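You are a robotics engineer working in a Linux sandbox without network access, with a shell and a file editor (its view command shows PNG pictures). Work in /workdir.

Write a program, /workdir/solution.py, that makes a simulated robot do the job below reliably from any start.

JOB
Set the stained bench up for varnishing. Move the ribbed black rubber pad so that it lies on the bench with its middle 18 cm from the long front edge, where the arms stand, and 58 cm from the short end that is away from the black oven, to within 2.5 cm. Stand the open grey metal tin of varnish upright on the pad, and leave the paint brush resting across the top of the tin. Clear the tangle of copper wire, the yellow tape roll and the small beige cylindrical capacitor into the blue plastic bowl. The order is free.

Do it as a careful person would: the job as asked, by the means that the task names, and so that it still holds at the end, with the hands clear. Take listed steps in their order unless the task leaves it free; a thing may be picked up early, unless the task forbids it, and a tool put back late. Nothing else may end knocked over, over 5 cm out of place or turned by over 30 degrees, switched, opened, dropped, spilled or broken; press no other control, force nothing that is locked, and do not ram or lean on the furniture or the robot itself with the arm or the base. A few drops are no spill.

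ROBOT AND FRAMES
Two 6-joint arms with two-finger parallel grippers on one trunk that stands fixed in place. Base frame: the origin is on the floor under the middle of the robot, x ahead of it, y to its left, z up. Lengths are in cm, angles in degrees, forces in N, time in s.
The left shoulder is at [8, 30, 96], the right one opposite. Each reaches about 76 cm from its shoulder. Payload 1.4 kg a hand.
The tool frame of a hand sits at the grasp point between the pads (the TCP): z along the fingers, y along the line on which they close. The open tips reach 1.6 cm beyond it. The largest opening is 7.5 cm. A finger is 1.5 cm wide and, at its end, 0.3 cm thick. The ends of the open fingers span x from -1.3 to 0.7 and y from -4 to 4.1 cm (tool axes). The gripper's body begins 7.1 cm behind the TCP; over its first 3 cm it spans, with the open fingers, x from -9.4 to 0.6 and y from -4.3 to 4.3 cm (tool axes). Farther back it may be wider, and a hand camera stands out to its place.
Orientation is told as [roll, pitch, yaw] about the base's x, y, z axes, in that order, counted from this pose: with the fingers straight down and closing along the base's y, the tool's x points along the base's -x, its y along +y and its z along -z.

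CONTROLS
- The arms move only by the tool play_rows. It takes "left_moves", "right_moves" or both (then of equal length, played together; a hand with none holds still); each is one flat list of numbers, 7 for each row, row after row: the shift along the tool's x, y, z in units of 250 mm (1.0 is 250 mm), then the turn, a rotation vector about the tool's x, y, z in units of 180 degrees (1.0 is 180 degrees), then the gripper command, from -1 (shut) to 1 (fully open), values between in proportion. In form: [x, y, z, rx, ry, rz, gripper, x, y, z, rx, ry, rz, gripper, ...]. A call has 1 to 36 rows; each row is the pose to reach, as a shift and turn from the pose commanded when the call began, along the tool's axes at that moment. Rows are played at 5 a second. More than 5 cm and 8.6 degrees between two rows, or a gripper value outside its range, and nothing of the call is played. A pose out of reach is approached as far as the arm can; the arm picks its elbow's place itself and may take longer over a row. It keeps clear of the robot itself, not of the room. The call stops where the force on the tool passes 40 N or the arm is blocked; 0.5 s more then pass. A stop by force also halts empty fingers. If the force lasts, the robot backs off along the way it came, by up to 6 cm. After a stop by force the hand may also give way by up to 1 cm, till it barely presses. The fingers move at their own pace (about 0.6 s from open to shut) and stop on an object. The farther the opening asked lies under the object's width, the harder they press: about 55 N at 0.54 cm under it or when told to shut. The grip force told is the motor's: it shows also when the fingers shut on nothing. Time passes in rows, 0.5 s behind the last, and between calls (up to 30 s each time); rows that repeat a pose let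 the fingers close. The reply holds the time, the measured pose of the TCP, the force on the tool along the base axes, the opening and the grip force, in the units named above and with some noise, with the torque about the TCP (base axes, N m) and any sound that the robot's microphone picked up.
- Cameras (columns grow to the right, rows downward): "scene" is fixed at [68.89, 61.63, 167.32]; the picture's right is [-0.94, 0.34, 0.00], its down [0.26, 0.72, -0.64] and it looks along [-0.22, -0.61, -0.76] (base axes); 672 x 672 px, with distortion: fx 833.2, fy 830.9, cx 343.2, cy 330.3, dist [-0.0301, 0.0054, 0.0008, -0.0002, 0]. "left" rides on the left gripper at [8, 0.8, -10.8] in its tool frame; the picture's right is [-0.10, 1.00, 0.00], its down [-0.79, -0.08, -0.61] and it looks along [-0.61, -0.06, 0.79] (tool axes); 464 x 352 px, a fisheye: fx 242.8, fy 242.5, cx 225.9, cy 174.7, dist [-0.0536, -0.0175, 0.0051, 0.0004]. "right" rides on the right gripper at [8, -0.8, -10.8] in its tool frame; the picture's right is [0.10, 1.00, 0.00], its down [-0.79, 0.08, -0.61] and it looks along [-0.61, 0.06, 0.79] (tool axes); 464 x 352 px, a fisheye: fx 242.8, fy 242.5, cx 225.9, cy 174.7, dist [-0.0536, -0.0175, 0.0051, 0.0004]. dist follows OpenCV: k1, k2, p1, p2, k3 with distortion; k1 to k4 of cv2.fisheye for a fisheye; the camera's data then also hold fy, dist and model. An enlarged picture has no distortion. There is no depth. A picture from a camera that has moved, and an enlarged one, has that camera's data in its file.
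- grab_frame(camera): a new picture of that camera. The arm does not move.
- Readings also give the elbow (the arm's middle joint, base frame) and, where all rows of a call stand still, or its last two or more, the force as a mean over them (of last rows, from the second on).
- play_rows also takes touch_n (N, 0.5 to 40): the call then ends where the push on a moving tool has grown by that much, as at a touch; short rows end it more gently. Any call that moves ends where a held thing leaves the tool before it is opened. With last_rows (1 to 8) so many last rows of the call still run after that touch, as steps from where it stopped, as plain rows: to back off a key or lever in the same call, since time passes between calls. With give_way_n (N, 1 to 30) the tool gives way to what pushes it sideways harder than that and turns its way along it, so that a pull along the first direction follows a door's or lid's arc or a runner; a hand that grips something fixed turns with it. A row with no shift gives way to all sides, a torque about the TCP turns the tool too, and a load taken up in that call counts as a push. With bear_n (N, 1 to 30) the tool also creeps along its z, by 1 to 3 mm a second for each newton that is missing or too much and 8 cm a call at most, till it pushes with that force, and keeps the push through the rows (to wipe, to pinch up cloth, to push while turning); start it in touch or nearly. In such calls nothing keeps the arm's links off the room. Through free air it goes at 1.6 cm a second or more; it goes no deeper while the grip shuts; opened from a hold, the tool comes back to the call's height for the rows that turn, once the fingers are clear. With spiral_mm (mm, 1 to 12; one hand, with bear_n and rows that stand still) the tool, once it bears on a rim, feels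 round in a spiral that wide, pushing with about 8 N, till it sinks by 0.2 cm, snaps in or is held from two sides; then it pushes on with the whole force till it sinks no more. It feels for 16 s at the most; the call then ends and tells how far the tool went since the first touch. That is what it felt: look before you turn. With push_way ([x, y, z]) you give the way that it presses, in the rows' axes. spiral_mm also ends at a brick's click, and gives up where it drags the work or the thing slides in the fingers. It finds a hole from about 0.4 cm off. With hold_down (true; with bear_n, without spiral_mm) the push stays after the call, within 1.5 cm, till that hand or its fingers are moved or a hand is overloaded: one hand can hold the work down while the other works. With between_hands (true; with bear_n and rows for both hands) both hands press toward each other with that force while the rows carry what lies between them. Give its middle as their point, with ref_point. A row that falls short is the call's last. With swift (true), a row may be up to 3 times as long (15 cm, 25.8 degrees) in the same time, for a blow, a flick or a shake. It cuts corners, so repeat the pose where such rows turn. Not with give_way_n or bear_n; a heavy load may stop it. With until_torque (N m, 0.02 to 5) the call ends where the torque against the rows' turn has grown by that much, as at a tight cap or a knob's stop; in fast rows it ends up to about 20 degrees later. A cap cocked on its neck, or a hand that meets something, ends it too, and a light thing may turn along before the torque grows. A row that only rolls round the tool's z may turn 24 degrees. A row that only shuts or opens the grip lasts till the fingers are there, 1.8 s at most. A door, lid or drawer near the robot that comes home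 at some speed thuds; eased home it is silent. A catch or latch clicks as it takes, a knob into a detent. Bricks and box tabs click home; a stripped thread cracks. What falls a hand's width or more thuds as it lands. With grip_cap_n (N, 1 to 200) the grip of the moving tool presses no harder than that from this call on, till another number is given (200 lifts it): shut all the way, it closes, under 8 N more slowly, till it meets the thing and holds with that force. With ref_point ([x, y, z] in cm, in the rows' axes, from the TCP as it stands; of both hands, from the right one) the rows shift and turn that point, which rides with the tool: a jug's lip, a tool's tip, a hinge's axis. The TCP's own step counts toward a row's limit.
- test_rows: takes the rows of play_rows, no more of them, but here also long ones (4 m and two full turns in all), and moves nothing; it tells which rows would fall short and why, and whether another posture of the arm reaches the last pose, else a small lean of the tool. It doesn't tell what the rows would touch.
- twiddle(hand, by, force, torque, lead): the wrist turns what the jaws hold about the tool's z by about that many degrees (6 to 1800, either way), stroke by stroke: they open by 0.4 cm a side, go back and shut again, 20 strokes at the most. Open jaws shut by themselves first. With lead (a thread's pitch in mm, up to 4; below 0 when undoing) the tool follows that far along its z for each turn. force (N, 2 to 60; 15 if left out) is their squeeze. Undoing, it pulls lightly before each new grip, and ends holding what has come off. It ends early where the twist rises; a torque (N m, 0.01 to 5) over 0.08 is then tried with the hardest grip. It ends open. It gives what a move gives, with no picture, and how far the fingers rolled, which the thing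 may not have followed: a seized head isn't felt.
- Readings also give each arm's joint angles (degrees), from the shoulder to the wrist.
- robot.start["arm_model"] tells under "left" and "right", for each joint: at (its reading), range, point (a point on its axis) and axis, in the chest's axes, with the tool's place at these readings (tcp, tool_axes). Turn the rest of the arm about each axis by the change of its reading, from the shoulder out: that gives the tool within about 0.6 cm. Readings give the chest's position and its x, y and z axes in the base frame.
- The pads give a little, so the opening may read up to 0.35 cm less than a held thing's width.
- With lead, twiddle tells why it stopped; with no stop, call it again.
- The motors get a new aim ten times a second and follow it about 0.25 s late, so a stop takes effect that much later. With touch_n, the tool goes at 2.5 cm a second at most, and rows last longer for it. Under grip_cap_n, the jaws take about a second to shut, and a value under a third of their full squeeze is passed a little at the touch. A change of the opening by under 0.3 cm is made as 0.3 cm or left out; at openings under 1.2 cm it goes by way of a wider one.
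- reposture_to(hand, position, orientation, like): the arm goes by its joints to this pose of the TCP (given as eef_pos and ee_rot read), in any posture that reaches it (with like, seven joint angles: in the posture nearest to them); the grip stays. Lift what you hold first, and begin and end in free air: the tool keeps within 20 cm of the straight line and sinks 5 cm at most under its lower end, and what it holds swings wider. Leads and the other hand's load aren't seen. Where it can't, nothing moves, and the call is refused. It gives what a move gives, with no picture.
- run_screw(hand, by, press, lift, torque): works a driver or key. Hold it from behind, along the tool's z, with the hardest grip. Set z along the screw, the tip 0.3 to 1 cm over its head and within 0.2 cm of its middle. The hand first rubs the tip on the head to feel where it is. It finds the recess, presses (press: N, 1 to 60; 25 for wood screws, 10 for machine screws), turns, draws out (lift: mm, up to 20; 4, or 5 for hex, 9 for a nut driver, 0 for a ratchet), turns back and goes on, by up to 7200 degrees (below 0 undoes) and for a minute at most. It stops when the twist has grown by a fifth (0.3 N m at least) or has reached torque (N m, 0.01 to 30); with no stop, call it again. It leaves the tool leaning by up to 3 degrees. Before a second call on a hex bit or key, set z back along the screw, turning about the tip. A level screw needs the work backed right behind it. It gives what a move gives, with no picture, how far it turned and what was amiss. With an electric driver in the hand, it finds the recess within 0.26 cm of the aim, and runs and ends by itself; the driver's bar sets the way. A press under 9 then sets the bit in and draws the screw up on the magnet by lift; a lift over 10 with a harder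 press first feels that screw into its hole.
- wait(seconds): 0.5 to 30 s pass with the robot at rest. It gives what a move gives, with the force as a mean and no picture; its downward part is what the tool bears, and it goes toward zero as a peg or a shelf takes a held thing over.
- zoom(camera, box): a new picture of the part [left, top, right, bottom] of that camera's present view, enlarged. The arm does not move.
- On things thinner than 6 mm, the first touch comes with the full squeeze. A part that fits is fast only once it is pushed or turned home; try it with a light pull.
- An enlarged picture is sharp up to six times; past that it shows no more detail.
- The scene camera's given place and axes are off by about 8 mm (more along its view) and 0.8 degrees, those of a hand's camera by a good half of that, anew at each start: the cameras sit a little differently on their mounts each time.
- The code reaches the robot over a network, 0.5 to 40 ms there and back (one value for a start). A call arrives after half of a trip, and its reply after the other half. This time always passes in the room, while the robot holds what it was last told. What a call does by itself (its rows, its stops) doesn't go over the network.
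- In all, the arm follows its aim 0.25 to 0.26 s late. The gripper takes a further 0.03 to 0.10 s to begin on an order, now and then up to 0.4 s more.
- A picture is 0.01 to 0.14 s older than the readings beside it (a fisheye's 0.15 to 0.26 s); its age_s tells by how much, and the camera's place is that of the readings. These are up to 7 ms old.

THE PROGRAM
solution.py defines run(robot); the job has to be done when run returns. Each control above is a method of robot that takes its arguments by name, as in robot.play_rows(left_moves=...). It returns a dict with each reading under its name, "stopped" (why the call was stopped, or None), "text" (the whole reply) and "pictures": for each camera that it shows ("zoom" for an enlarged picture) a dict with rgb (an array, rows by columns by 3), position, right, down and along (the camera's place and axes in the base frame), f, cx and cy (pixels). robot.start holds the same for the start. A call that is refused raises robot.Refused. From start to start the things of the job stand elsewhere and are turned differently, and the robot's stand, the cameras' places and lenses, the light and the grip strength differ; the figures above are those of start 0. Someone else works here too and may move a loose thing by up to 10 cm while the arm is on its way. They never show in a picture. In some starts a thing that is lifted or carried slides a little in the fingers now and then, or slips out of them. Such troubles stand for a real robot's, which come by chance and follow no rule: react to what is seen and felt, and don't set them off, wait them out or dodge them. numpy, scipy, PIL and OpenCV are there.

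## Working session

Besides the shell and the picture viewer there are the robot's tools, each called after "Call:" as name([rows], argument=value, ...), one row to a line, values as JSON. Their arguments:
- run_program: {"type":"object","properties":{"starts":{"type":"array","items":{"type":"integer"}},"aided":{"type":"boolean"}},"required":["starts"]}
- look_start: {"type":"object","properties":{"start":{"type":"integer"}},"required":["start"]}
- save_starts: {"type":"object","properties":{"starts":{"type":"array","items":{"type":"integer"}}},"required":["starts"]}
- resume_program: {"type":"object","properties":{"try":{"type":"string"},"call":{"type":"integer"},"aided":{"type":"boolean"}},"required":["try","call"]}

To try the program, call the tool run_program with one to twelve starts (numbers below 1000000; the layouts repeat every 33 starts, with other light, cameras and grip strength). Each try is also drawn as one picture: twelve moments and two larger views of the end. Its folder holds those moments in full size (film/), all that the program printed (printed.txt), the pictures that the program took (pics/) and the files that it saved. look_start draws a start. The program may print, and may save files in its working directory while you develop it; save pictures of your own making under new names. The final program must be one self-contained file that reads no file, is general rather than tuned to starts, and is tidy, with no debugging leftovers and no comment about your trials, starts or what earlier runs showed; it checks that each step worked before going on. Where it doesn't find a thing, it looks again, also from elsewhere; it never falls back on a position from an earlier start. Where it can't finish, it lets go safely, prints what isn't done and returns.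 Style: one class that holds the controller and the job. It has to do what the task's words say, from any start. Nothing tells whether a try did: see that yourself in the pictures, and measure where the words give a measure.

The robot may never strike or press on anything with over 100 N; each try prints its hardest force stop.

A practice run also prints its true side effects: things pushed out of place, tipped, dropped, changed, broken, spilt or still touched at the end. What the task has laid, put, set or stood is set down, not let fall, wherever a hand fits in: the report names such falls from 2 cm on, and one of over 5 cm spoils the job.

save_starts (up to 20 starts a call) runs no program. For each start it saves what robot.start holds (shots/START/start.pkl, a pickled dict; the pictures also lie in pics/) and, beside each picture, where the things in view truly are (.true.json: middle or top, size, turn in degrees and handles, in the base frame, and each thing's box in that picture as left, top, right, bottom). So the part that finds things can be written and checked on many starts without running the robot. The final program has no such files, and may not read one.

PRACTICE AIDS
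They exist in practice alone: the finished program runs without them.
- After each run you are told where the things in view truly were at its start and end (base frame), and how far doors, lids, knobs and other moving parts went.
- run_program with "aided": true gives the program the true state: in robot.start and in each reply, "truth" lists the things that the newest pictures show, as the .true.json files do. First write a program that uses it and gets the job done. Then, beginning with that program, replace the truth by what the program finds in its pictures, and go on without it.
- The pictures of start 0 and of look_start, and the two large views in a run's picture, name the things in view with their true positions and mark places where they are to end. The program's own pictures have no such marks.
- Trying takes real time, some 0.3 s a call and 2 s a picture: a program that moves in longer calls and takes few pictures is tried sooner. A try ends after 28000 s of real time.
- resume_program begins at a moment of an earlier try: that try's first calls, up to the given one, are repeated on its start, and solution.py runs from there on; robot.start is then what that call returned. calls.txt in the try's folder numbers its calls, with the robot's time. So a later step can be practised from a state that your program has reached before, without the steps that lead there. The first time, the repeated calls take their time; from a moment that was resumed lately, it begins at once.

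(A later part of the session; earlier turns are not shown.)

```bash
cd /workdir && cat src/b_job.py
```

```text
# ------------------------------------------------------------------------------------------------------------ the job

class BenchJob:
    """The controller of both arms, what is known of the bench and the things on it, and the job.

    A step that does not work raises RuntimeError; the job then looks again and goes on from what it sees.
    """

    def __init__(self, robot):
        self.robot, self.state = robot, robot.start
        self.rng = np.random.default_rng(0)
        cameras = {name: make_view(picture) for name, picture in robot.start["pictures"].items()}
        self.cameras, self.scene_pose = cameras, cameras["scene"]["pose"]
        self.mount = {side: inverse(self.reading(side)) @ cameras[side]["pose"] for side in SIDES}
        self.command = {side: self.reading(side) for side in SIDES}
        self.opening = {side: OPEN for side in SIDES}
        self.error = {side: np.zeros(6) for side in SIDES}  # nudges the read pose to the true one
        self.trim = {side: np.zeros(6) for side in SIDES}  # added to the command against sag and friction
        self.located = set()  # the hands that have been located on the map
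        self.parked = set()
        # The bench's axes start at the front corner of its free end, x to the back. "way" is the sign of y towards
        # the oven, which begins after "length". Until the bench has been seen, they mark the space ahead of the robot.
        self.bench, self.way, self.length = shift(40, 30, TOP), -1, 45
        self.map = None
        self.things = {}  # name: (shape, pose)
        self.held = None  # (side, name, shape, pose in tool axes)
        self.cleared = {}  # the scrap that lies in the bowl, with the place of its top there
        self.confirmed = set()  # the scrap that has been seen there
        self.current, self.setbacks = None, dict.fromkeys(THINGS, 0)  # the thing in work; how often each has failed
        self.failed = []  # (name, side, tool pose) of the grips that came to nothing

    # ---------------------------------------------------------------------------------------------------------- moving

    def reading(self, side):
        T = shift(self.state[f"{side}_eef_pos"])
        T[:3, :3] = Rotation.from_euler("xyz", self.state[f"{side}_ee_rot"], degrees=True).as_matrix() * [-1, 1, -1]
        return T

    def hand(self, side):
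        """The true pose of a tool."""
        return nudge(self.reading(side), self.error[side])

    def width(self, side):
        return self.state[f"{side}_gripper_width"]

    def joints(self, side, poses):
        """Joint angles and spare reach for true tool poses."""
        return solve(side, nudge(poses, -self.error[side]))

    def play(self, side, commands, openings, **options):
        """Plays commanded poses and openings as rows."""
        start = self.command[side]
        steps = between(np.eye(4), inverse(start) @ commands) / np.repeat([25, np.pi], 3)
        rows = np.c_[steps, np.clip(2 * np.asarray(openings) / OPEN - 1, -1, 1)]
        self.state = self.robot.play_rows(**{f"{side}_moves": rows.ravel().tolist()}, **options)
        self.command[side], self.opening[side] = commands[-1], openings[-1]
        short = [self.state[key] for key in self.state if "out of reach" in key]
        if self.state["stopped"] or short:
            self.command[side], self.trim[side] = self.reading(side), np.zeros(6)
            if "left the tool" in str(self.state["stopped"]):
                self.held = None
            raise RuntimeError(f"the {side} arm stopped: {self.state['stopped'] or short[0]}")

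    def follow(self, side, path, pace):
        """Moves a tool through true poses at up to pace cm a row, starting and ending gently."""
        self.parked.discard(side)
        path = np.concatenate([self.command[side][None], nudge(path, self.trim[side] - self.error[side])])
        steps = between(path[:-1], path[1:])
        rows = np.maximum(norm(steps[:, :3]) / pace, norm(steps[:, 3:]) / (min(3.5 * pace, 7.5) * DEG)) + 1e-6
        marks_at = np.r_[0, np.cumsum(rows)]
        for part in np.array_split(np.linspace(0, marks_at[-1], int(marks_at[-1]) + 2)[1:], 1 + marks_at[-1] // 30):
            before = 2 * part[0] - part[1] if len(part) > 1 else 0
            if len(part) > 2:
                part = np.r_[before + np.array([0.15, 0.5]) * (part[0] - before), part[:-1],
                             part[-1] - np.array([0.5, 0.15, 0]) * (part[0] - before)]
            i = np.clip(np.searchsorted(marks_at, part) - 1, 0, len(rows) - 1)
            commands = nudge(path[i], steps[i] * ((part - marks_at[i]) / rows[i])[:, None])
            self.play(side, commands, np.full(len(part), self.opening[side]))

    def settle(self, side, target, tolerance, rounds=8):
        """Trims the command until the soft arm has come to the target."""
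        for _ in range(rounds):
            miss = between(self.hand(side), target)
            if norm(miss[:3]) < tolerance and norm(miss[3:]) < 1.5 * DEG + 0.05 * tolerance:
                return
            self.trim[side] = np.clip(self.trim[side] + 0.9 * miss, -TRIM_LIMIT, TRIM_LIMIT)
            self.follow(side, target[None], 1.5)

    def move(self, side, target, tolerance=None, pace=1.0, rounds=8):
        self.follow(side, target[None], pace)
        if tolerance:
            self.settle(side, target, tolerance, rounds)

    def set_fingers(self, side, opening, rows=1):
        """Opens or shuts the fingers in so many equal steps."""
        openings = np.r_[np.linspace(self.width(side), opening, rows + 1)[1:], opening]
        self.play(side, np.tile(self.command[side], (len(openings), 1, 1)), openings)

    def clearance(self, side, poses, opening, load=None, close=(), without=()):
        """How far arm, hand and load (points in tool axes) stay from everything at each tool pose.

        Fingers and load are meant to touch what "close" names. The things named by "without" count as gone.
        """
        parts = (*hand_parts(opening), np.zeros((0, 3)) if load is None else load)
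        sizes = [len(part) for part in parts]
        points = np.float32(apply(poses, np.vstack(parts)))
        links = np.float32(LINK_POINTS @ forward(side, self.joints(side, poses)[0])[1])

        def leeway(name):
            fingers, load = (0, 0) if name not in close else (0, 0.8) if name == "bowl" else (2, 2.5)
            return np.repeat(np.float32([fingers, fingers, -0.3, 0 if name == "bench" else -0.7, load]), sizes)

        room = np.min([(points[..., 2] - TOP + leeway("bench")).min(1), self.from_furniture(points).min(1) - 1,
                       (links[..., 2] - TOP).min(1) - LINK_RADIUS, self.from_furniture(links).min(1) - LINK_RADIUS - 1], 0)
        for name, (shape, pose) in self.things.items():
            if name not in without:
                near = norm(poses[:, :3, 3] - pose[:3, 3]) < 23 + SHAPES[shape]["size"]
                room[near] = np.minimum(room[near], (distance_to(shape, pose, points[near]) + leeway(name)).min(1))
                room = np.minimum(room, distance_to(shape, pose, links).min(1) - LINK_RADIUS)
        return room

    def from_furniture(self, points):
        """The distance of points from the oven and from the wall behind the bench."""
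        local = apply(inverse(self.bench), points)
        oven = box_distance(local, (OVEN_DEPTH + 40, self.way * (self.length + 40), 0), (40, 40, OVEN_HEIGHT))
        return np.minimum(oven, BENCH_DEPTH - local[..., 0])

    def routes(self, side, goal, level):
        """Candidate paths of a tool to a goal; with level, only those that keep its load the same way up."""
        start, t = self.hand(side), np.linspace(0, 1, 33)
        centre = shift(self.held[3][:3, 3] if self.held else np.zeros(3))
        a, b = start @ centre, goal @ centre
        step = between(a, b)
        sideways = unit(np.cross(step[:3], UP))
        found = []
        for height, bow in grid([0, 3, 5, 7.5, 10, 13, 17], [0, 5, -5, 11, -11, 18, -18]):
            path = nudge(a, t[:, None] * step)
            path[:, :3, 3] += np.sin(np.pi * t)[:, None] * bow * sideways
            path = np.concatenate([np.tile(a, (4, 1, 1)), path, np.tile(b, (4, 1, 1))])
            rise = np.minimum(np.minimum(np.arange(41), np.arange(41)[::-1]) / 4, 1)
            path[:, 2, 3] += rise * np.maximum(TOP + height - path[:, 2, 3], 0)
            found.append(path @ inverse(centre))
        if not level:
            t = np.linspace(0, 1, 41)[:, None]
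            q0, q1 = self.joints(side, np.array([start, goal]))[0]
            for fold, wait in grid([0, 0.15, 0.3, 0.5, 0.75, 1], [0, 0.15, 0.3]):
                q = q0 + np.clip((t - wait) / (1 - 2 * wait), 0, 1) * (q1 - q0)
                q[:, 1:4] += fold * np.clip(np.minimum(t, 1 - t) / 0.3, 0, 1) * (FOLDED - q[:, 1:4])
                found.append(nudge(forward(side, q)[0], self.error[side]))
        return np.array(found)

    def best_route(self, side, goal):
        """The shortest of the routes that keep well clear of everything, or None."""
        level = self.held is not None and self.held[1] not in SCRAP
        paths = self.routes(side, goal, level)
        spare = self.joints(side, paths)[1]
        paths = paths[spare.min(1) >= min(0.5, spare[0, 0] - 0.05, spare[0, -1] - 0.05)]
        if not len(paths):
            return None
        load = apply(self.held[3], skin(self.held[2])) if self.held else None
        room = self.clearance(side, paths.reshape(-1, 4, 4), self.width(side), load).reshape(len(paths), -1)
        steps = between(paths[:, :-1], paths[:, 1:])
        lengths = norm(steps[..., :3]) + 10 * norm(steps[..., 3:])
        crowding = 12 * np.exp(-(room[:, 1:] + room[:, :-1]) / 2 / (0.8 if self.held else 1.6))
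        cost = np.sum(lengths * (1 + crowding), 1)
        if self.held:
            load = (paths @ self.held[3])[:, 1:, :3, 3]
            cost += np.sum(lengths * (load[..., 2] - TOP), 1) * (0.4 if level else 0.03)
            if "tin" in self.things and not level:
                cost += 5 * np.sum(lengths * (norm((load - self.things["tin"][1][:3, 3])[..., :2]) < 8), 1)
        cost[room.min(1) < min(0.8, room[0, 0] - 0.2, room[0, -1] - 0.2)] = np.inf
        return paths[np.argmin(cost)] if np.isfinite(cost.min()) else None

    def travel(self, side, goal):
        """Takes a tool to a goal by a clear route, with the other arm out of the way."""
        for other in set(SIDES) - {side}:
            self.park(other)
        route = self.best_route(side, goal)
        if route is None:
            raise RuntimeError(f"no clear route for the {side} arm")
        self.trim[side] = np.r_[0, 0, np.clip(self.trim[side][2], 0.3, 1.2) if self.held else 0.3, 0, 0, 0]
        self.follow(side, route[1:], PACE.get(self.held[1], 3.0) if self.held else 4.5)

    def park(self, side):
        """Folds an arm away to its side, out of the scene camera's view of the bench."""
        if side in self.parked:
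            return
        goal = nudge(forward(side, np.r_[SIDES[side] * 90 * DEG, FOLDED, 0, 0])[0], self.error[side])
        route = self.best_route(side, goal) if self.map else None
        if route is None:
            start = self.hand(side)
            raised = shift(0, 0, max(0, TOP + 12 - start[2, 3])) @ start
            q0, q1 = self.joints(side, np.array([raised, goal]))[0]
            q = np.linspace([q0, np.r_[q0[0], q1[1:4], q0[4:]]], [np.r_[q0[0], q1[1:4], q0[4:]], q1], 15, axis=1)
            route = nudge(forward(side, q.reshape(-1, 6))[0], self.error[side])
        self.trim[side] = np.zeros(6)
        self.follow(side, route, 4.5)
        self.parked.add(side)

    # --------------------------------------------------------------------------------------------------------- looking

    def on_top(self, points, margin=0.0):
        """Which points lie over the free part of the bench top, at least margin inside it."""
        depth, length = np.moveaxis(apply(inverse(self.bench), points)[..., :2] * [1, self.way], -1, 0)
        return np.minimum(np.minimum(depth, BENCH_DEPTH - depth), np.minimum(length, self.length - length)) > margin

    def patch(self, depths, lengths):
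        """The points of the bench top at these distances from its front edge and from its free end."""
        return apply(self.bench, grid(depths, lengths, [0]) * [1, self.way, 1])

    def bench_points(self, spacing, margin=0.0):
        return self.patch(np.arange(-margin, BENCH_DEPTH, spacing), np.arange(-margin, self.length + margin, spacing))

    def prepare(self, view):
        """Marks where the robot is in a view's way, and tells its colours relative to the bench's wood."""
        own = view.get("side")
        view["free"] = np.full(view["colours"].shape[:2], np.inf, np.float32)
        for side in [own] if own else SIDES:
            parts = [apply(self.hand(side), part) for part in hand_parts(self.width(side))[:3 if own else 4]]
            places = forward(side, self.joints(side, self.hand(side))[0])[1]
            parts += [] if own else [np.vstack(places[i:i + 2, None] + r * unit(CUBE)) for i, r in enumerate((5, 5, 8))]
            for part in parts:
                cover(view, part, 0, 0.25 if own else 1.5)
        if own:
            view["rays"] = rays(view, pixel_grid(*view["free"].shape)).astype(np.float32)
            view["free"][view["rays"][..., 2] < np.cos(54 * DEG)] = 0
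        colours, directions = view["colours"][::6, ::6], rays(view, pixel_grid(*view["free"].shape)[::6, ::6])
        bare = self.on_top(on_bench(view["pose"], directions)) & (directions @ view["pose"][2, :3] < -0.15)
        bare &= self.among(view)["free"][::6, ::6] == np.inf
        colours = colours[bare] if bare.sum() > 40 else colours.reshape(-1, 3)
        colours = colours[np.argsort(colours[:, 0])][len(colours) * 5 // 10:len(colours) * 9 // 10]
        view["colours"] = view["colours"] - np.median(colours, axis=0)
        return view

    def among(self, view, *but):
        """The view with the known things, but for the named ones, marked as being in the way."""
        view = dict(view, free=view["free"].copy())
        things = dict(self.things)
        if self.held:
            side, name, shape, pose = self.held
            things[name] = shape, self.hand(side) @ pose
        for name, (shape, pose) in things.items():
            if name not in but:
                points = apply(pose, skin(shape))
                cover(view, points, norm(points.mean(0) - view["pose"][:3, 3]) - 1, 0.3)
        return view

    def scene_look(self, points=None, tiles=1):
        """A scene picture; with points, an enlarged one of them, pieced together from tiles x tiles parts."""
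        plain = dict(self.cameras["scene"], pose=self.scene_pose)
        size, boxes = len(plain["colours"]), []
        if points is not None:
            pixels = np.clip(project(plain, points), 0, size)
            span = np.clip(np.ptp(pixels, axis=0).max(), tiles * size / 5, size) // tiles
            corner = np.clip((pixels.min(0) + pixels.max(0) - span * tiles) / 2, 0, size - span * tiles) // 1
< truncated lines 258-269 >
... self.robot.wait(seconds=0.5)
        view = make_view(self.robot.grab_frame(camera=side)["pictures"][side])
        view = self.prepare(dict(view, pose=self.hand(side) @ self.mount[side], side=side, reading=self.reading(side)))
        self.register(view, side)
        return view

    def make_map(self, view):
        """Keeps the pattern of the bare bench top from a scene view."""
        view = self.among(view)
        wood = cv2.resize(likeness(view["colours"][::4, ::4], PAINT_INDEX["wood"]), view["free"].shape[::-1])
        bare = (view["free"] == np.inf) & (cv2.blur(wood, (151, 151)) > 0.2)
        self.map = dict(view, pattern=blur(pattern(view), 1.0), bare=bare.astype(np.uint8))

    def matches(self, view, reach):
        """Spots of the map, and the pixels near their expected ones at which a hand's view shows them."""
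        ground = on_bench(view["pose"], view["rays"])
        pixels = project(self.map, ground).astype(np.float32)
        expected = cv2.remap(self.map["pattern"], cv2.resize(pixels, None, fx=2, fy=2), None, cv2.INTER_LINEAR)
        expected = cv2.resize(expected, None, fx=0.5, fy=0.5, interpolation=cv2.INTER_AREA)
        free = view["free"] == np.inf
        valid = free & (cv2.remap(self.map["bare"], pixels, None, cv2.INTER_NEAREST) > 0) & self.on_top(ground, 0.5)
        valid &= view["rays"] @ view["pose"][2, :3] < -0.2
        spots, found = patch_matches(band_pass(expected, valid, 0.9, 5), band_pass(pattern(view), free, 0.9, 5),
                                     valid, reach)
        return ground[spots[:, 1], spots[:, 0]], found

    def register(self, view, side):
        """Finds the hand's true pose from the bench's pattern in its view. Without a good match the old error stays."""
        known = side in self.located
        tool, step = self.hand(side), np.zeros(6)
        slack = np.repeat([0.5, 1.2 * DEG] if known else [1.5, 5 * DEG], 3)
        trial = self.among(view)

        def misses(step):
            return project(dict(view, pose=nudge(tool, step) @ self.mount[side]), points) - pixels

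        for reach in (24, 8, 4) if known else (45, 10, 4):
            trial["pose"] = nudge(tool, step) @ self.mount[side]
            points, pixels = self.matches(trial, reach)
            if len(points) < 10:
                return
            if reach > 10:
                errors = misses(step)
                agree = np.array([norm(errors - e) < 4 + 0.15 * reach for e in errors])
                points, pixels = (array[agree[agree.sum(1).argmax()]] for array in (points, pixels))
            step = least_squares(lambda x: np.r_[misses(x).ravel() / 0.7, x / slack], step, x_scale=slack,
                                 loss="cauchy", f_scale=4 if reach > 10 else 1.2).x
        good = norm(misses(step)) < 1.2
        view["fit"] = good.sum(), len(good)
        if good.sum() >= max(12, 0.4 * len(good)):
            self.error[side] = between(self.reading(side), nudge(tool, step))
            self.located.add(side)
            view["pose"] = self.hand(side) @ self.mount[side]
            view["links"] = unit(apply(inverse(self.map["pose"]), points[good])), pixels[good]

    def vantages(self, side, points, distance, steep):
        """Tool poses from which the hand's camera sees the points well, the best first: from about that distance, and
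        looking down on them with the sine steep or more."""
        aim = points.mean(0) - arm_base(side)
        middle = np.r_[np.arctan2(aim[1], aim[0]), np.array([20, 75, 60, 0, 0]) * DEG]
        q = middle + self.rng.uniform(-1, 1, (30000, 6)) * np.array([45, 35, 45, 25, 45, 110]) * DEG
        poses = nudge(forward(side, q)[0], self.error[side])
        cameras = poses @ self.mount[side]
        keep = (self.joints(side, poses)[1] > 1.5) & (poses[:, 2, 3] > TOP + 12)
        keep &= self.on_top(cameras[:, :3, 3], 7 if self.located else 14)
        q, poses, cameras = q[keep], poses[keep], cameras[keep]
        local = apply(inverse(cameras), points)
        across, down = np.moveaxis(local[..., :2] / norm(local)[..., None], -1, 0)
        inside = np.minimum(0.72 - np.hypot(across, down), np.minimum(down + 0.58, 0.12 * np.abs(across) - down))
        sine = (cameras[:, None, 2, 3] - points[:, 2]) / norm(local)
        sharp = np.minimum(distance / norm(local), 1) * np.minimum(sine / steep, 1) ** (1 + 3 * (steep > 0.9))
        worth = np.mean(np.clip(inside / 0.08 + 0.3, 0, 1) * sharp * (local[..., 2] > 0), 1)
        worth -= 0.02 * norm(q - self.joints(side, self.hand(side))[0])
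        best = poses[np.argsort(-worth)[:300]]
        return best[self.clearance(side, best, OPEN) > 4] if len(best) else best

    def look_at(self, side, points, distance=34, steep=0.75):
        """Takes a hand to where it sees the points, and looks; None if it has no such place."""
        for pose in self.vantages(side, points, distance, steep)[:8]:
            if self.best_route(side, pose) is not None:
                self.travel(side, pose)
                return self.hand_look(side)
        return None

    # ------------------------------------------------------------------------------------------------------- the bench

    def fit_bench(self, views):
        """Finds the front edge, the oven and the free end in the views. Tells whether the free end was seen."""
        wood, dark, border, normals, behind = (np.concatenate(c) for c in zip(*map(top_outline, views)))
        facing = np.sum(border * normals, 1) < 0
        front = straight_edge(border[facing], normals[facing], np.pi, 60 * DEG)
        if len(front) < 40:
            raise RuntimeError("the bench's front edge is not in view")
        inward = line_normal(front)
        inner = straight_edge(border[facing & behind], normals[facing & behind], np.arctan2(*-inward[::-1]), 5 * DEG)
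        sharp = len(inner) > 100
        front, inward = (inner, line_normal(inner)) if sharp else (front, inward)
        axes = np.array([inward, [-inward[1], inward[0]]])
        edge = np.array([np.median(front @ inward), 0])
        wood, dark = wood @ axes.T - edge, dark @ axes.T - edge
        strips = [wood[np.abs(wood[:, 0] - depth) < 1, 1] for depth in range(24, 56, 2)]
        ends = np.array([(strip.min(), strip.max()) for strip in strips if len(strip)]).reshape(-1, 2)
        if not len(ends):
            raise RuntimeError("the bench's top is not in view")
        ends = np.percentile(ends[:, 0], 25), np.percentile(ends[:, 1], 75)
        if self.map is None:
            dark = dark[np.abs(dark[:, 0] - 40) < 16, 1]
            self.way = -1 if np.sum(np.abs(dark - ends[0] + 8) < 8) >= np.sum(np.abs(dark - ends[1] - 8) < 8) else 1
        oven, free_end = ends[::-self.way]
        outward, depth = -self.way * axes[1], border @ inward - edge[0]
        way = np.arctan2(outward[1], outward[0])
        usable = behind & (depth > 2) & (depth < 58) & (border @ outward > -self.way * free_end - 4)
        end = straight_edge(border[usable], normals[usable], way, 1.5 * DEG)
        if len(end) > 60:
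            free_end = np.median(end[end @ inward <= np.percentile(end @ inward, 60)] @ axes[1])
        usable = behind & (depth > 20) & (depth < 58) & (border @ outward < -self.way * oven + 25)
        side = straight_edge(border[usable], normals[usable], way + np.pi, 1.5 * DEG)
        if len(side) > 60:
            oven = np.median(side @ axes[1])
        self.bench = shift(*(np.array([edge[0], free_end]) @ axes), TOP) @ spin(2, np.arctan2(inward[1], inward[0]))
        self.length = abs(oven - free_end)
        return sharp and len(end) > 60

    def goal(self):
        return self.patch([GOAL_DEPTH], [GOAL_ALONG])[0]

    def fit_mount(self, view):
        """Sets the camera's place on the hand by where its picture shows the open fingertips."""
        side = view["side"]
        bare = dict(view, free=np.full_like(view["free"], np.inf))
        pose, rating = refine("fingers", view["pose"] @ inverse(self.mount[side]), [bare],
                              [0.3] * 3 + [0.4 * DEG] * 3, self.rng, 0.01)
        return rating, inverse(pose) @ view["pose"]

    def adjust(self, views):
        """Corrects the places of the scene camera and of the hand views together, so that all of them agree."""
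        views = [view for view in views if "links" in view]
        slack = np.repeat([[1.0, 0.7 * DEG]] + [[0.7, 3 * DEG]] * 2 + [[0.4, 0.8 * DEG]] * len(views), 3, axis=1)
        given = self.cameras["scene"]["pose"]

        def poses(x):
            steps = x.reshape(-1, 6) * slack
            errors = [steps[1 + list(SIDES).index(view["side"])] + step for view, step in zip(views, steps[3:])]
            return nudge(given, steps[0]), errors, [nudge(view["reading"], error) @ self.mount[view["side"]]
                                                    for view, error in zip(views, errors)]

        def misses(x):
            scene, _, cameras = poses(x)
            return np.concatenate([x] + [(project(dict(view, pose=camera), on_bench(scene, view["links"][0]))
                                          - view["links"][1]).ravel() for view, camera in zip(views, cameras)])

        self.scene_pose, errors, cameras = poses(least_squares(misses, np.zeros(slack.size)).x)
        self.map["pose"] = self.scene_pose
        for view, error, camera in zip(views, errors, cameras):
            view["pose"], self.error[view["side"]] = camera, error

    def survey(self):
        """Measures the bench and the cameras, and finds the things."""
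        for side in SIDES:
            self.park(side)
        scene = self.scene_look()
        self.fit_bench([scene])
        self.fit_bench([self.prepare(scene)])
        scene = self.scene_look(self.bench_points(4), 3)
        self.find_all([scene])
        self.make_map(scene)
        views, measured = [], 0
        near, far = sorted(SIDES, key=lambda side: SIDES[side] * self.way)

        def look(side, depths, lengths):
            view = self.look_at(side, self.patch(depths, lengths))
            views.extend([view] if view and "links" in view else [])
            return self.fit_bench([scene] + views)

        look(near, [0, 10, 20, 30, 40], np.arange(-60, -15, 10) + self.length)
        for attempt in range(5):
            measured += look(near, [0, 10, 20, 30], [-5, 5, 15, 25, 35])
            if measured > 1:
                break
        look(near, [0, 10, 20, 30, 40], [35, 45, 55, 65, 75])
        look(far, [0, 10, 20, 30], [45, 55, 65, 75, 85])
        look(far, [0, 10, 20, 30], [55, 65, 75, 85])
        for side in SIDES:
            fits = [self.fit_mount(view) for view in views if view["side"] == side]
            steps = [between(self.mount[side], mount) for rating, mount in fits if rating > SHAPES["fingers"]["sure"]]
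            self.mount[side] = nudge(self.mount[side], np.median(steps, axis=0) if steps else np.zeros(6))
        self.adjust(views)
        scene["pose"] = self.scene_pose
        if not self.fit_bench([scene] + views):
            raise RuntimeError("the bench's edges could not be measured")
        self.find_all([scene] + views)
        self.make_map(scene)

    # ------------------------------------------------------------------------------------------------------ the things

    def resting(self, name, poses):
        """The poses, each raised to the height of what would carry the thing there."""
        poses = poses.copy()
        poses[:, 2, 3] = TOP
        middles = (poses @ shift(BRUSH_BALANCE * (name == "brush"), 0, 0))[:, :3, 3]
        for carrier, reach, height in (("pad", -0.5, PAD_HEIGHT), ("tin", 0, TIN_HEIGHT)):
            if carrier in self.things and name not in ("bowl", "pad", carrier) and (carrier == "pad" or name == "brush"):
                shape, pose = self.things[carrier]
                level = middles + (pose[2, 3] + 0.7 - TOP) * UP
                poses[distance_to(shape, pose, level) < reach, 2, 3] = pose[2, 3] + height
        return poses

    def fit(self, name, shape, pose, views, scatter):
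        """The best resting pose of a shape near the given one, and how far its score lies above a sure one."""
        turn = scatter / SHAPES[shape]["size"] * bool(SHAPES[shape]["turns"])
        needed = 0.25 if name == "pad" and self.load_on(name) else 0.6
        pose, rating = refine(shape, pose, views, [scatter, scatter, 0, 0, 0, turn], self.rng, needed=needed)
        return pose, rating - SHAPES[shape]["sure"]

    def search(self, name, views, centre=None, radius=None):
        """Looks for a thing all over the bench, or round a centre. Gives (margin, shape, pose) of the best fit."""
        found = [(-1, None, None)]
        for shape in THINGS[name]:
            step, turns, size = (SHAPES[shape][key] for key in ("step", "turns", "size"))
            points = self.bench_points(step, 3)
            keep = np.min([norm(points - arm_base(side)) for side in SIDES], axis=0) < 88
            keep &= centre is None or norm((points - centre)[:, :2]) < radius
            for other, (other_shape, pose) in self.things.items():
                if other != name and other != "pad" and (name, other) not in (("pad", "tin"), ("brush", "tin")):
                    keep &= distance_to(other_shape, pose, points + 0.7 * UP) > 0
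            angles = np.linspace(0, turns * DEG, 1 + int(turns * DEG * size / step / 1.5), endpoint=False)
            poses = self.resting(name, (shift(points[keep])[:, None] @ spin(2, angles)).reshape(-1, 4, 4))
            for stride, count in ((7, 3000), (1, 300)):
                poses = poses[np.argsort(-score(shape, poses, views, 0.7 * step, stride))[:count]]
            for _ in range(4):
                if len(poses):
                    pose, margin = self.fit(name, shape, poses[0], views, 0.7 * step)
                    found.append((margin, shape, pose))
                    poses = poses[norm((poses - poses[0])[:, :3, :2].reshape(-1, 6)) * size
                                  + norm((poses - poses[0])[:, :3, 3]) > 3]
        return max(found, key=lambda candidate: candidate[0])

    def find_all(self, views):
        """Finds each thing that is not in the bowl: plainly at its known place, or else anywhere on the bench."""
        for name in THINGS:
            if name not in self.cleared:
                among = [self.among(view, name) for view in views]
                best = -1, None, None
                if name in self.things:
                    shape, pose = self.things[name]
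                    pose, margin = self.fit(name, shape, pose, among, 0.8)
                    best = margin, shape, pose
                if best[0] < PLAIN:
                    elsewhere = self.search(name, among)
                    best = elsewhere if elsewhere[0] > best[0] + 0.02 else best
                self.things.pop(name, None)
                if best[0] > 0:
                    self.things[name] = best[1:]
```

```bash
cd /workdir && sed -n 268,345p src/a_head.py; echo ------; sed -n 255,272p src/b_job.py
```

```text
    T = shift(-length / 2, 0, radius) @ spin(1, np.pi / 2)
    turned = (rows[:, 3:12].reshape(-1, 3) @ T[:3, :3].T).reshape(-1, 9)
    return np.hstack([apply(T, rows[:, :3]), turned, rows[:, 12:]])


BOWL_SIDE = [(4.1, 0.0), (5.7, 1.5), (6.45, 3.8), (7.4, 7.95)]
BOWL_INSIDE = [(0, 0.4), (3.8, 0.4), (5.3, 1.9), (6.2, 4.0), (7.15, 8.0)]
PAD_HEIGHT, TIN_HEIGHT, TIN_WALL, BRUSH_BALANCE = 1.4, 7.5, 4.35, 2.2
HANDLE = [(2.2, 2.45), (0, 2.0), (-2, 1.15), (-3, 1.0), (-6, 1.4), (-8, 1.55), (-9.5, 1.4), (-10.5, 0.95), (-11, 0.2)]
PAD_OUTLINE = [(-5.85, 0), (-5.85, -2.2), (-5.6, -2.65), (-5.15, -2.85), (5.15, -2.85), (5.6, -2.65), (5.85, -2.2),
               (5.85, 0)]
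TAPE_MARKS = lathe([(1.98, 0), (1.98, 1.75)], 20, "yellow")
CAPACITOR_MARKS = np.vstack([lathe([(1.4, 0), (1.4, 4.95)], 16, "beige"), faces(grid([0], [0], range(1, 5)), "beige")])

# Each shape stands on its own z = 0. Its marks are fitted to pictures; a fit counts from the score "sure" on. "turns"
# is the angle after which it looks the same. Its boxes, drums and shell are what the hand keeps clear of.
SHAPES = {
    "bowl": dict(marks=lathe(BOWL_SIDE, 36, "blue"), turns=0, step=1.2, sure=0.5, shell=np.add(BOWL_INSIDE, [0.1, -0.12])),
    "tin": dict(marks=lathe([(4.47, 0), (4.35, TIN_HEIGHT)], 32, "tin"), turns=0, step=0.7, sure=0.5,
                shell=[(TIN_WALL, 0), (TIN_WALL, TIN_HEIGHT - 0.15)], drums=[(TIN_WALL, 4.0)]),
    "pad": dict(marks=np.vstack([slab(both_sides(PAD_OUTLINE), 0.4, 0.9, "black"), faces(grid([-4, -2, 0, 2, 4], [-1.5, 1.5], [1]), "black")]),
                turns=180, step=1.0, sure=0.55, boxes=[((0, 0, 0.7), (6, 3, 0.7))]),
    "brush": dict(marks=np.vstack([slab(both_sides(HANDLE), 0.55, 1.1, "handle", 1.3),
                                   slab([(2.2, -2.5), (5.8, -2.5)], 0.4, 1.3, "steel"),
                                   slab([(5.8, 2.5), (2.2, 2.5)], 0.4, 1.3, "steel"),
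                                   slab([(5.8, -2.55), (11, -2.55), (11, 2.55), (5.8, 2.55)], 0.3, 1.3, "bristle"),
                                   marks(grid([5.8], range(-2, 3), [1.6]), (0, 1, 0), (-1, 0, 0), UP, "bristle", CREASE),
                                   marks(grid([2.2], range(-2, 3), [1.6]), (0, 1, 0), (-1, 0, 0), UP, "steel", CREASE),
                                   faces(grid([-8, -6, -4, -2, 0], [0], [1]), "handle")]),
                  turns=360, step=1.0, sure=0.48,
                  boxes=[((-6.3, 0, 0.85), (4.7, 1.55, 0.85)), ((4.7, 0, 0.85), (6.3, 2.55, 0.85))]),
    "tape": dict(marks=TAPE_MARKS, turns=0, step=0.5, sure=0.5, drums=[(2.0, 1.8)]),
    "tape on edge": dict(marks=lying(TAPE_MARKS, 2.0, 1.8), turns=180, step=0.5, sure=0.55,
                         boxes=[((0, 0, 2), (0.9, 2, 2))]),
    "capacitor": dict(marks=CAPACITOR_MARKS, turns=0, step=0.4, sure=0.45, drums=[(1.4, 5.5)]),
    "capacitor lying": dict(marks=lying(CAPACITOR_MARKS, 1.4, 4.95), turns=180, step=0.5, sure=0.5,
                            boxes=[((0, 0, 1.4), (2.9, 1.4, 1.4))]),
    "wad": dict(marks=slab(oval(2.8, 1.9), 0.3, 0.8, "copper", 0.35), turns=180, step=0.5, sure=0.35,
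                boxes=[((0, 0, 0.55), (1.6, 1.1, 0.55))]),
    "fingers": dict(marks=finger_marks(), turns=0, step=0.3, sure=0.4),
}
for entry in SHAPES.values():
    entry["marks"] = np.float32(np.random.default_rng(0).permutation(entry["marks"]))
    entry["size"] = norm(entry["marks"][:, :2]).max()
# The shapes that each thing can take, in the order in which the things are looked for.
THINGS = {"bowl": ["bowl"], "tape": ["tape", "tape on edge"], "tin": ["tin"], "pad": ["pad"], "brush": ["brush"],
          "wad": ["wad"], "capacitor": ["capacitor", "capacitor lying"]}


@functools.cache
def skin(shape):
    """Points spread over a shape's surface."""
    points = SHAPES[shape]["marks"][:, :3]
    return points[np.unique(np.round(points / (0.2 * SHAPES[shape]["size"] + 0.5)), axis=0, return_index=True)[1]]


def distance_to(shape, T, points):
    """The signed distance of points from a shape at the pose T."""
    shape = SHAPES[shape]
    local = (points - np.float32(T[:3, 3])) @ np.float32(T[:3, :3])
    section = np.stack([norm(local[..., :2]), local[..., 2]], -1)
    found = [box_distance(local, middle, half) for middle, half in shape.get("boxes", [])]
    found += [box_distance(section, (0, high / 2), (radius, high / 2)) for radius, high in shape.get("drums", [])]
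    for a, b in itertools.pairwise(np.float32(shape.get("shell", []))):
        part = np.clip((section - a) @ (b - a) / ((b - a) @ (b - a)), 0, 1)
        found.append(norm(section - a - part[..., None] * (b - a)) - 0.15)
    return np.min(found, axis=0)


@functools.cache
def grips(shape):
    """Ways to take a shape. For each: the tool's pose in the shape's axes as the fingers come down, and once the shape
    has turned square to them; the opening to come with; the width held; and a cost."""
    turns = np.arange(0, 360, 10)
    if shape == "tin":
        turn, lean, wall = grid(turns * DEG, np.arange(0, 75, 3) * DEG, [-1, 1]).T
        deep = np.interp(lean, [30 * DEG, 70 * DEG], [2.2, 1.5])
        middle = shift(0.3 * deep * np.tan(lean), wall * TIN_WALL, 0)
------
            pixels = np.clip(project(plain, points), 0, size)
            span = np.clip(np.ptp(pixels, axis=0).max(), tiles * size / 5, size) // tiles
            corner = np.clip((pixels.min(0) + pixels.max(0) - span * tiles) / 2, 0, size - span * tiles) // 1
            boxes = [np.r_[at, at + span].astype(int).tolist() for at in corner + span * grid(*[range(tiles)] * 2)]
        parts = [make_view(self.robot.zoom(camera="scene", box=box)["pictures"]["zoom"]) for box in boxes]
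        if len(parts) == 1:
            view = parts[0]
        else:
            view = make_view(self.robot.grab_frame(camera="scene")["pictures"]["scene"])
            view = pieced_together(view, parts, corner, size / span, size * tiles) if parts else view
        return self.prepare(dict(view, pose=self.scene_pose))

    def hand_look(self, side):
        """A picture from a hand, placed on the map; that also tells where the hand truly is."""
        self.state = self.robot.wait(seconds=0.5)
        view = make_view(self.robot.grab_frame(camera=side)["pictures"][side])
        view = self.prepare(dict(view, pose=self.hand(side) @ self.mount[side], side=side, reading=self.reading(side)))
        self.register(view, side)
```

```bash
cd /workdir && sed -n 1,290p src/c_work.py
```

```text
    def track(self, name, views):
        """Finds a known thing again in new views, at its place or plainly near it. Tells how far it has moved; None
        if the views leave that in doubt."""
        shape, pose = self.things[name]
        views = [self.among(view, name) for view in views]
        (found, margin), new_shape = self.fit(name, shape, pose, views, 0.6), shape
        if margin < 0.1:
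            elsewhere = self.search(name, views, pose[:3, 3], 13)
            if elsewhere[0] > margin + 0.05:
                margin, new_shape, found = elsewhere
                margin -= PLAIN
        if margin < 0:
            return None
        turns = SHAPES[new_shape]["turns"] * DEG
        if turns:
            found = found @ spin(2, turns * np.round((heading(pose) - heading(found)) / turns))
        if name == "wad" and norm(between(pose, found)[:3]) < 1.5:
            found = shift(found[:3, 3]) @ spin(2, heading(pose))  # only enlarged scene views show its turn
        self.things[name] = new_shape, found
        step = between(pose, found)
        return norm(step[:3]) + norm(step[3:]) * SHAPES[shape]["size"] + 10 * (new_shape != shape)

    def unchanged(self, views, name, place):
        """Whether the named thing (if any) and the others round a place are still where they were thought to be."""
        moved = self.track(name, views) if name else 0
        if moved is None:
            raise RuntimeError(f"the {name} is not where it was")
        for other, (shape, pose) in list(self.things.items()):
            if other != name and norm((pose[:3, 3] - place)[:2]) < 24 + SHAPES[shape]["size"]:
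                distance = self.track(other, views)
                if distance is None or distance < 2:
                    self.things[other] = shape, pose
                else:
                    moved = max(moved, distance)
        return moved < 2

    def fit_held(self, view):
        """Finds how the held thing sits in the hand. Tells how far it has slid, or None if it is not seen there."""
        side, name, shape, inside = self.held
        view = dict(self.among(view, name), pose=self.mount[side])
        fits = [refine(shape, spin(1, turn * DEG) @ inside, [view], [0.5, 0.15, 0.5, 1.5 * DEG, 4 * DEG, 1.5 * DEG],
                       self.rng, 0.003, np.zeros(3)) + (turn,) for turn in (0, -9, 9)]
        pose, rating, _ = max(fits, key=lambda fit: fit[1] - 0.004 * abs(fit[2]))
        if rating < SHAPES[shape]["sure"] - 0.05:
            return None
        slid = norm(apply(pose, skin(shape)) - apply(inside, skin(shape))).max()
        if slid < SLIDE[name]:
            return 0
        self.held = side, name, shape, pose
        return slid

    # -------------------------------------------------------------------------------------------------------- planning

    def strain(self, side, poses, back, steep):
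        """How awkward it is for the arm to come to each tool pose from that far back: infinite if out of reach."""
        spare = np.minimum(self.joints(side, poses)[1], self.joints(side, backed(poses, back, steep))[1] + 0.2)
        lean = np.arccos(np.clip(-poses[..., 2, 2], -1, 1))
        return np.where(spare > 0.6, 2 * np.exp(-np.abs(spare) / 1.5) + ((lean - 15 * DEG) / (35 * DEG)) ** 2, np.inf)

    def effort(self, side, poses, costs, opening, back, steep, **more):
        """The given costs of tool poses, plus the strain and the risk of touching something on the way in."""
        costs = costs + self.strain(side, poses, back, steep)
        best = np.argsort(costs)[:min(2000, np.isfinite(costs).sum())]
        risk = np.full(len(poses), np.inf)
        if len(best):
            room = np.min([self.clearance(side, backed(poses[best], back * part, steep), opening, **more)
                           for part in ((0, 0.25, 0.55, 1) if back > 4 else (0, 1))], axis=0)
            risk[best] = 5 * np.exp(-np.maximum(room, -3) / 0.9) + BLOCKED * (room < 0.35)
        return costs + risk

    def grip_costs(self, name, side, without=()):
        """The cost of each way to take a thing with that hand."""
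        shape, pose = self.things[name]
        local, _, openings, _, costs = grips(shape)
        costs = costs + self.shunned(name, side, pose @ local)
        for opening in np.unique(openings):
            same = openings == opening
            costs[same] = self.effort(side, pose @ local[same], costs[same], opening, HOVER, 1,
                                      close=("bench", name, self.carrier(name)), without=without)
        return np.where(costs < BLOCKED, costs, np.inf)

    def best_place(self, side, name, shape, inside, width, site, without=()):
        """The cheapest of a site's places for a thing that sits like that in the hand: its cost and the thing's pose."""
        choices, best = site["choices"], (np.inf, None)
        tools = site["places"](choices, shape, inside)[0] @ inverse(inside)
        choices = choices[np.isfinite(self.strain(side, tools, site["back"], site["steep"]))][:site.get("sample")]
        for scatter in site.get("scatters", [0]) if len(choices) else []:
            places, costs = site["places"](choices, shape, inside)
            costs = self.effort(side, places @ inverse(inside), costs, min(OPEN, width + 1.6), site["back"], site["steep"],
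                                load=apply(inside, skin(shape)), close=("bench", site["on"]), without=(name, *without))
            if costs.min() < min(best[0], BLOCKED):
                best = costs.min(), places[np.argmin(costs)]
            choices = choices[np.argsort(costs)[:15]]
            choices = np.vstack([choices] + [choices + scatter * self.rng.normal(size=choices.shape) for _ in range(15)])
        return best

    def plan(self, name, site, without=()):
        """The best way to take a thing to a site: its cost (infinite if there is none), hand, grip and end pose."""
        shape, pose = self.things[name]
        local, holding, _, widths, _ = grips(shape)
        plans = [(np.inf, None, None, None)]
        for side in SIDES:
            costs = self.grip_costs(name, side, without)
            if side not in self.parked:
                costs += 0.3 * norm(between(self.hand(side), pose @ local)[:, 3:]) - 0.6
            hopes, usable = costs.copy(), np.argsort(costs)[:min(1200, np.isfinite(costs).sum())]
            if site["on"] != "bowl" and len(usable) and len(site["choices"]):
                places, extra = site["places"](site["choices"], shape, None)
                some = self.rng.permutation(np.argsort(extra)[:1500])[:100]
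                strain = self.strain(side, places[some] @ holding[usable, None], site["back"], site["steep"])
                hopes[:] = np.inf
                hopes[usable] = costs[usable] + (strain + extra[some]).min(1)
            for _ in range(3 if site["on"] == "bowl" else 10):
                index = np.argmin(hopes)
                if not hopes[index] + (3 if site["on"] == "bowl" else 0.5) < min(plan[0] for plan in plans):
                    break
                cost, place = self.best_place(side, name, shape, inverse(holding[index]), widths[index], site, without)
                plans.append((costs[index] + cost, side, index, place))
                steps = between(holding[index], holding)
                hopes[norm(steps[:, :3]) + 5 * norm(steps[:, 3:]) < 1.4] = np.inf
        return min(plans, key=lambda plan: plan[0])

    def shunned(self, name, side, poses):
        """An extra cost for grips like those that have failed on that thing."""
        steps = [between(pose, poses) for other, hand, pose in self.failed if (other, hand) == (name, side)]
        return sum(1.5 * np.exp(-norm(step[:, :3]) / 6 - norm(step[:, 3:]) / 0.5) for step in steps)

    def carrier(self, name):
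        """What a thing rests on."""
        height = self.things[name][1][2, 3] - TOP
        return "bench" if height < 0.7 else "pad" if height < 4 else "tin"

    def load_on(self, name):
        """The things that rest on a thing."""
        return [other for other in self.things if other != name and self.carrier(other) == name]

    # A site has choices, which "places" turns into poses of the thing with their costs. It tells what the thing rests
    # on there, and from how far back and how steeply the hand comes.

    def level_site(self, name, on, middle):
        """Upright, with the thing's point of balance on the point that middle() gives."""
        start = heading(self.things[name][1])

        def places(choices, shape, inside):
            poses = shift(middle()) @ spin(2, start + choices[:, 0]) @ shift(-BRUSH_BALANCE * (name == "brush"), 0, 0)
            return poses, np.abs(choices[:, 0]) * (1.0 if name == "pad" else 0.3)

        return dict(choices=grid(np.arange(-180, 180, 5) * DEG), places=places, on=on, back=2.5, steep=12)

    def free_site(self, name, start, away_from, towards):
        """A free spot of the bench, away from some points and near another."""
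        points = self.bench_points(3)
        points = points[self.on_top(points, 7) & (norm(points - self.goal()) < 30)]
        gap = np.min([norm((points - point)[:, :2]) for point in away_from], axis=0) - SHAPES[THINGS[name][0]]["size"]

        def places(choices, shape, inside):
            index, turn = choices[:, 0].astype(int), choices[:, 1]
            costs = 0.06 * norm(points[index] - towards) + 3 * np.exp((6 - gap[index]) / 3) + 0.4 * np.abs(turn)
            return shift(points[index]) @ spin(2, start + turn), costs

        choices = grid(np.flatnonzero(gap > 6), np.arange(-180, 180, 15) * DEG)
        return dict(choices=choices, places=places, on="bench", back=2.5, steep=12)

    def bowl_site(self):
        """Low in the bowl, just above its floor or what lies there already."""

        def places(choices, shape, inside):
            turn, lean, roll, x, y, rise = choices.T
            poses = spin(2, turn) @ spin(1, np.pi - lean) @ spin(2, roll) @ inside
            poses = shift(x, y, 0) @ shift(-apply(poses, skin(shape)).mean(1)) @ poses
            points = apply(poses, skin(shape))
            floor = np.interp(norm(points[..., :2]), *np.transpose(BOWL_INSIDE))
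            for top in self.cleared.values():
                floor = np.maximum(floor, np.interp(norm(points[..., :2] - top[:2]), [2, 3], [top[2], 0]))
            lift = (floor - points[..., 2]).max(1) + 0.55 + np.abs(rise)
            lowest = points[..., 2].min(1) + lift
            costs = 0.8 * lowest + np.abs(rise) + 10 * np.maximum(lowest - 4.2, 0) + 0.2 * np.abs(np.hypot(x, y) - 1.8)
            return shift(self.things["bowl"][1][:3, 3]) @ shift(0, 0, lift) @ poses, costs

        units = np.array([DEG, DEG, DEG, 1, 1, 1])
        choices = self.rng.uniform([0, -10, -120, -4, -4, 0], [360, 70, 120, 4, 4, 3.5], (20000, 6)) * units
        scatters = np.outer([1, 0.8, 0.6, 0.4, 0.25, 0], np.array([12, 6, 12, 0.8, 0.8, 0.6]) * units)
        return dict(choices=choices, sample=600, scatters=scatters, places=places, on="bowl", back=11.0, steep=1)

    def site_for(self, name):
        if name in SCRAP:
            return self.bowl_site()
        if name == "pad":
            return self.level_site(name, "bench", self.goal)
        on, height = SUPPORT[name], PAD_HEIGHT if name == "tin" else TIN_HEIGHT
        return self.level_site(name, on, lambda: self.things[on][1][:3, 3] + height * UP)

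    # -------------------------------------------------------------------------------------------------------- handling

    def back_away(self, side, distance):
        """Draws a hand back from where it is by as much of that distance as it can reach."""
        poses = np.array([backed(self.hand(side), part * distance, steep)
                          for part in (1, 0.75, 0.5, 0.25) for steep in (1, 0.3)])
        poses = poses[self.joints(side, poses)[1] > 0.1]
        if len(poses):
            self.move(side, poses[0], pace=1.2)

    def take(self, name, side, index):
        """Grips a thing and lifts it a little. False if something has moved, so that a new plan is needed."""
        shape = self.things[name][0]
        grip, holding, opening, width, _ = (column[index] for column in grips(shape))

        def target(back):
            return backed(self.things[name][1] @ grip, back)

        self.failed.append((name, side, target(0)))
        self.travel(side, target(HOVER))
        self.set_fingers(side, opening)
        if not self.unchanged([self.hand_look(side)], name, target(0)[:3, 3]):
            self.failed.pop()
            return False
        self.move(side, target(NEAR), 0.4)
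        moved = self.track(name, [self.hand_look(side)])
        if moved is not None and moved > 2:
            self.failed.pop()
            return False
        if moved is None and not self.unchanged([self.scene_look(around(target(0)[:3, 3], 14))], name, target(0)[:3, 3]):
            return False
        self.move(side, target(NEAR - 1), 0.2)
        self.move(side, target(0), 0.15, rounds=5)
        if norm(between(self.hand(side), target(0))[:3]) > 0.7:
            raise RuntimeError(f"the fingers did not come down round the {name}")
        openings = np.r_[np.arange(opening, max(width - 0.8, 1.2), -0.7)[1:], 0, 0, 0]
        self.play(side, np.tile(self.command[side], (len(openings), 1, 1)), openings, grip_cap_n=SQUEEZE.get(name, 200))
        if abs(self.width(side) - width + 0.1) > (1.3 if name == "wad" else 0.9):
            self.set_fingers(side, opening, 3)
            raise RuntimeError(f"the grip on the {name} is {self.width(side)} cm wide")
        miss = (inverse(self.hand(side)) @ self.things.pop(name)[1] @ grip)[:3, 3]
        self.held = side, name, shape, shift(miss * [1, 0, 1]) @ inverse(holding)
        self.move(side, backed(self.hand(side), 2.5, 6), 0.5, pace=0.6)
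        self.check_hold(self.hand_look(side) if name not in SCRAP else None)
        return True

    def check_hold(self, view=None):
        """Makes sure that the thing is still in the hand, and tells how far it has slid there."""
        side, name = self.held[:2]
        slid = self.fit_held(view) if view else 0
        if (slid is None) if name == "tin" else self.width(side) < 0.7:
            self.held = None
            raise RuntimeError(f"the {name} is not in the hand")
        return slid or 0

    def put(self, site):
        """Carries the held thing to a site, sets it down there and draws the hand back."""
        side, name, shape, _ = self.held
        on = site["on"] if site["on"] != "bench" else None
        for _ in range(4):
            cost, place = self.best_place(side, name, shape, self.held[3], self.width(side), site)
            if not np.isfinite(cost):
                raise RuntimeError(f"no room to set the {name} down")
            before = self.things[on][1] if on else np.eye(4)
            self.travel(side, backed(place @ inverse(self.held[3]), site["back"], site["steep"]))
            views = [self.hand_look(side), self.scene_look(around(place[:3, 3], 16))]
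            slid = self.check_hold(views[0] if name not in SCRAP else None)
            hidden = name == "tin"
            if self.unchanged(views, None if hidden else on, place[:3, 3]) and slid < 2:
                break
            if hidden and on and "pad" in self.undone():
                raise RuntimeError("the pad has been moved")
        else:
            raise RuntimeError(f"the place for the {name} keeps changing")
        place = shift(self.things[on][1][:3, 3] - before[:3, 3]) @ place if on else place
        tool = place @ inverse(self.held[3])
        if on == "bowl":
            self.move(side, backed(tool, 8), 0.4)
            self.move(side, backed(tool, 2), 0.3)
            self.move(side, tool, 0.3, rounds=3)
        else:
            self.move(side, backed(tool, 1.2, 12), 0.2)
            self.move(side, shift(0, 0, -0.35) @ tool, 0.2, pace=0.4, rounds=3)
        self.check_hold()
        if (self.hand(side) - tool)[2, 3] > (2.5 if on == "bowl" else 0.9):
            self.move(side, backed(tool, site["back"], site["steep"]))
            raise RuntimeError(f"the {name} does not come down")
        self.let_go(on)

    def let_go(self, on):
        side, name, shape, inside = self.held
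        pose = self.hand(side) @ inside
        self.set_fingers(side, min(OPEN, self.width(side) + (2.6 if name == "tin" else 1.6)), 3)
        self.held = None
        self.failed = [entry for entry in self.failed if entry[0] != name]
        if on == "bowl":
            points = apply(pose, skin(shape)) - self.things["bowl"][1][:3, 3]
```

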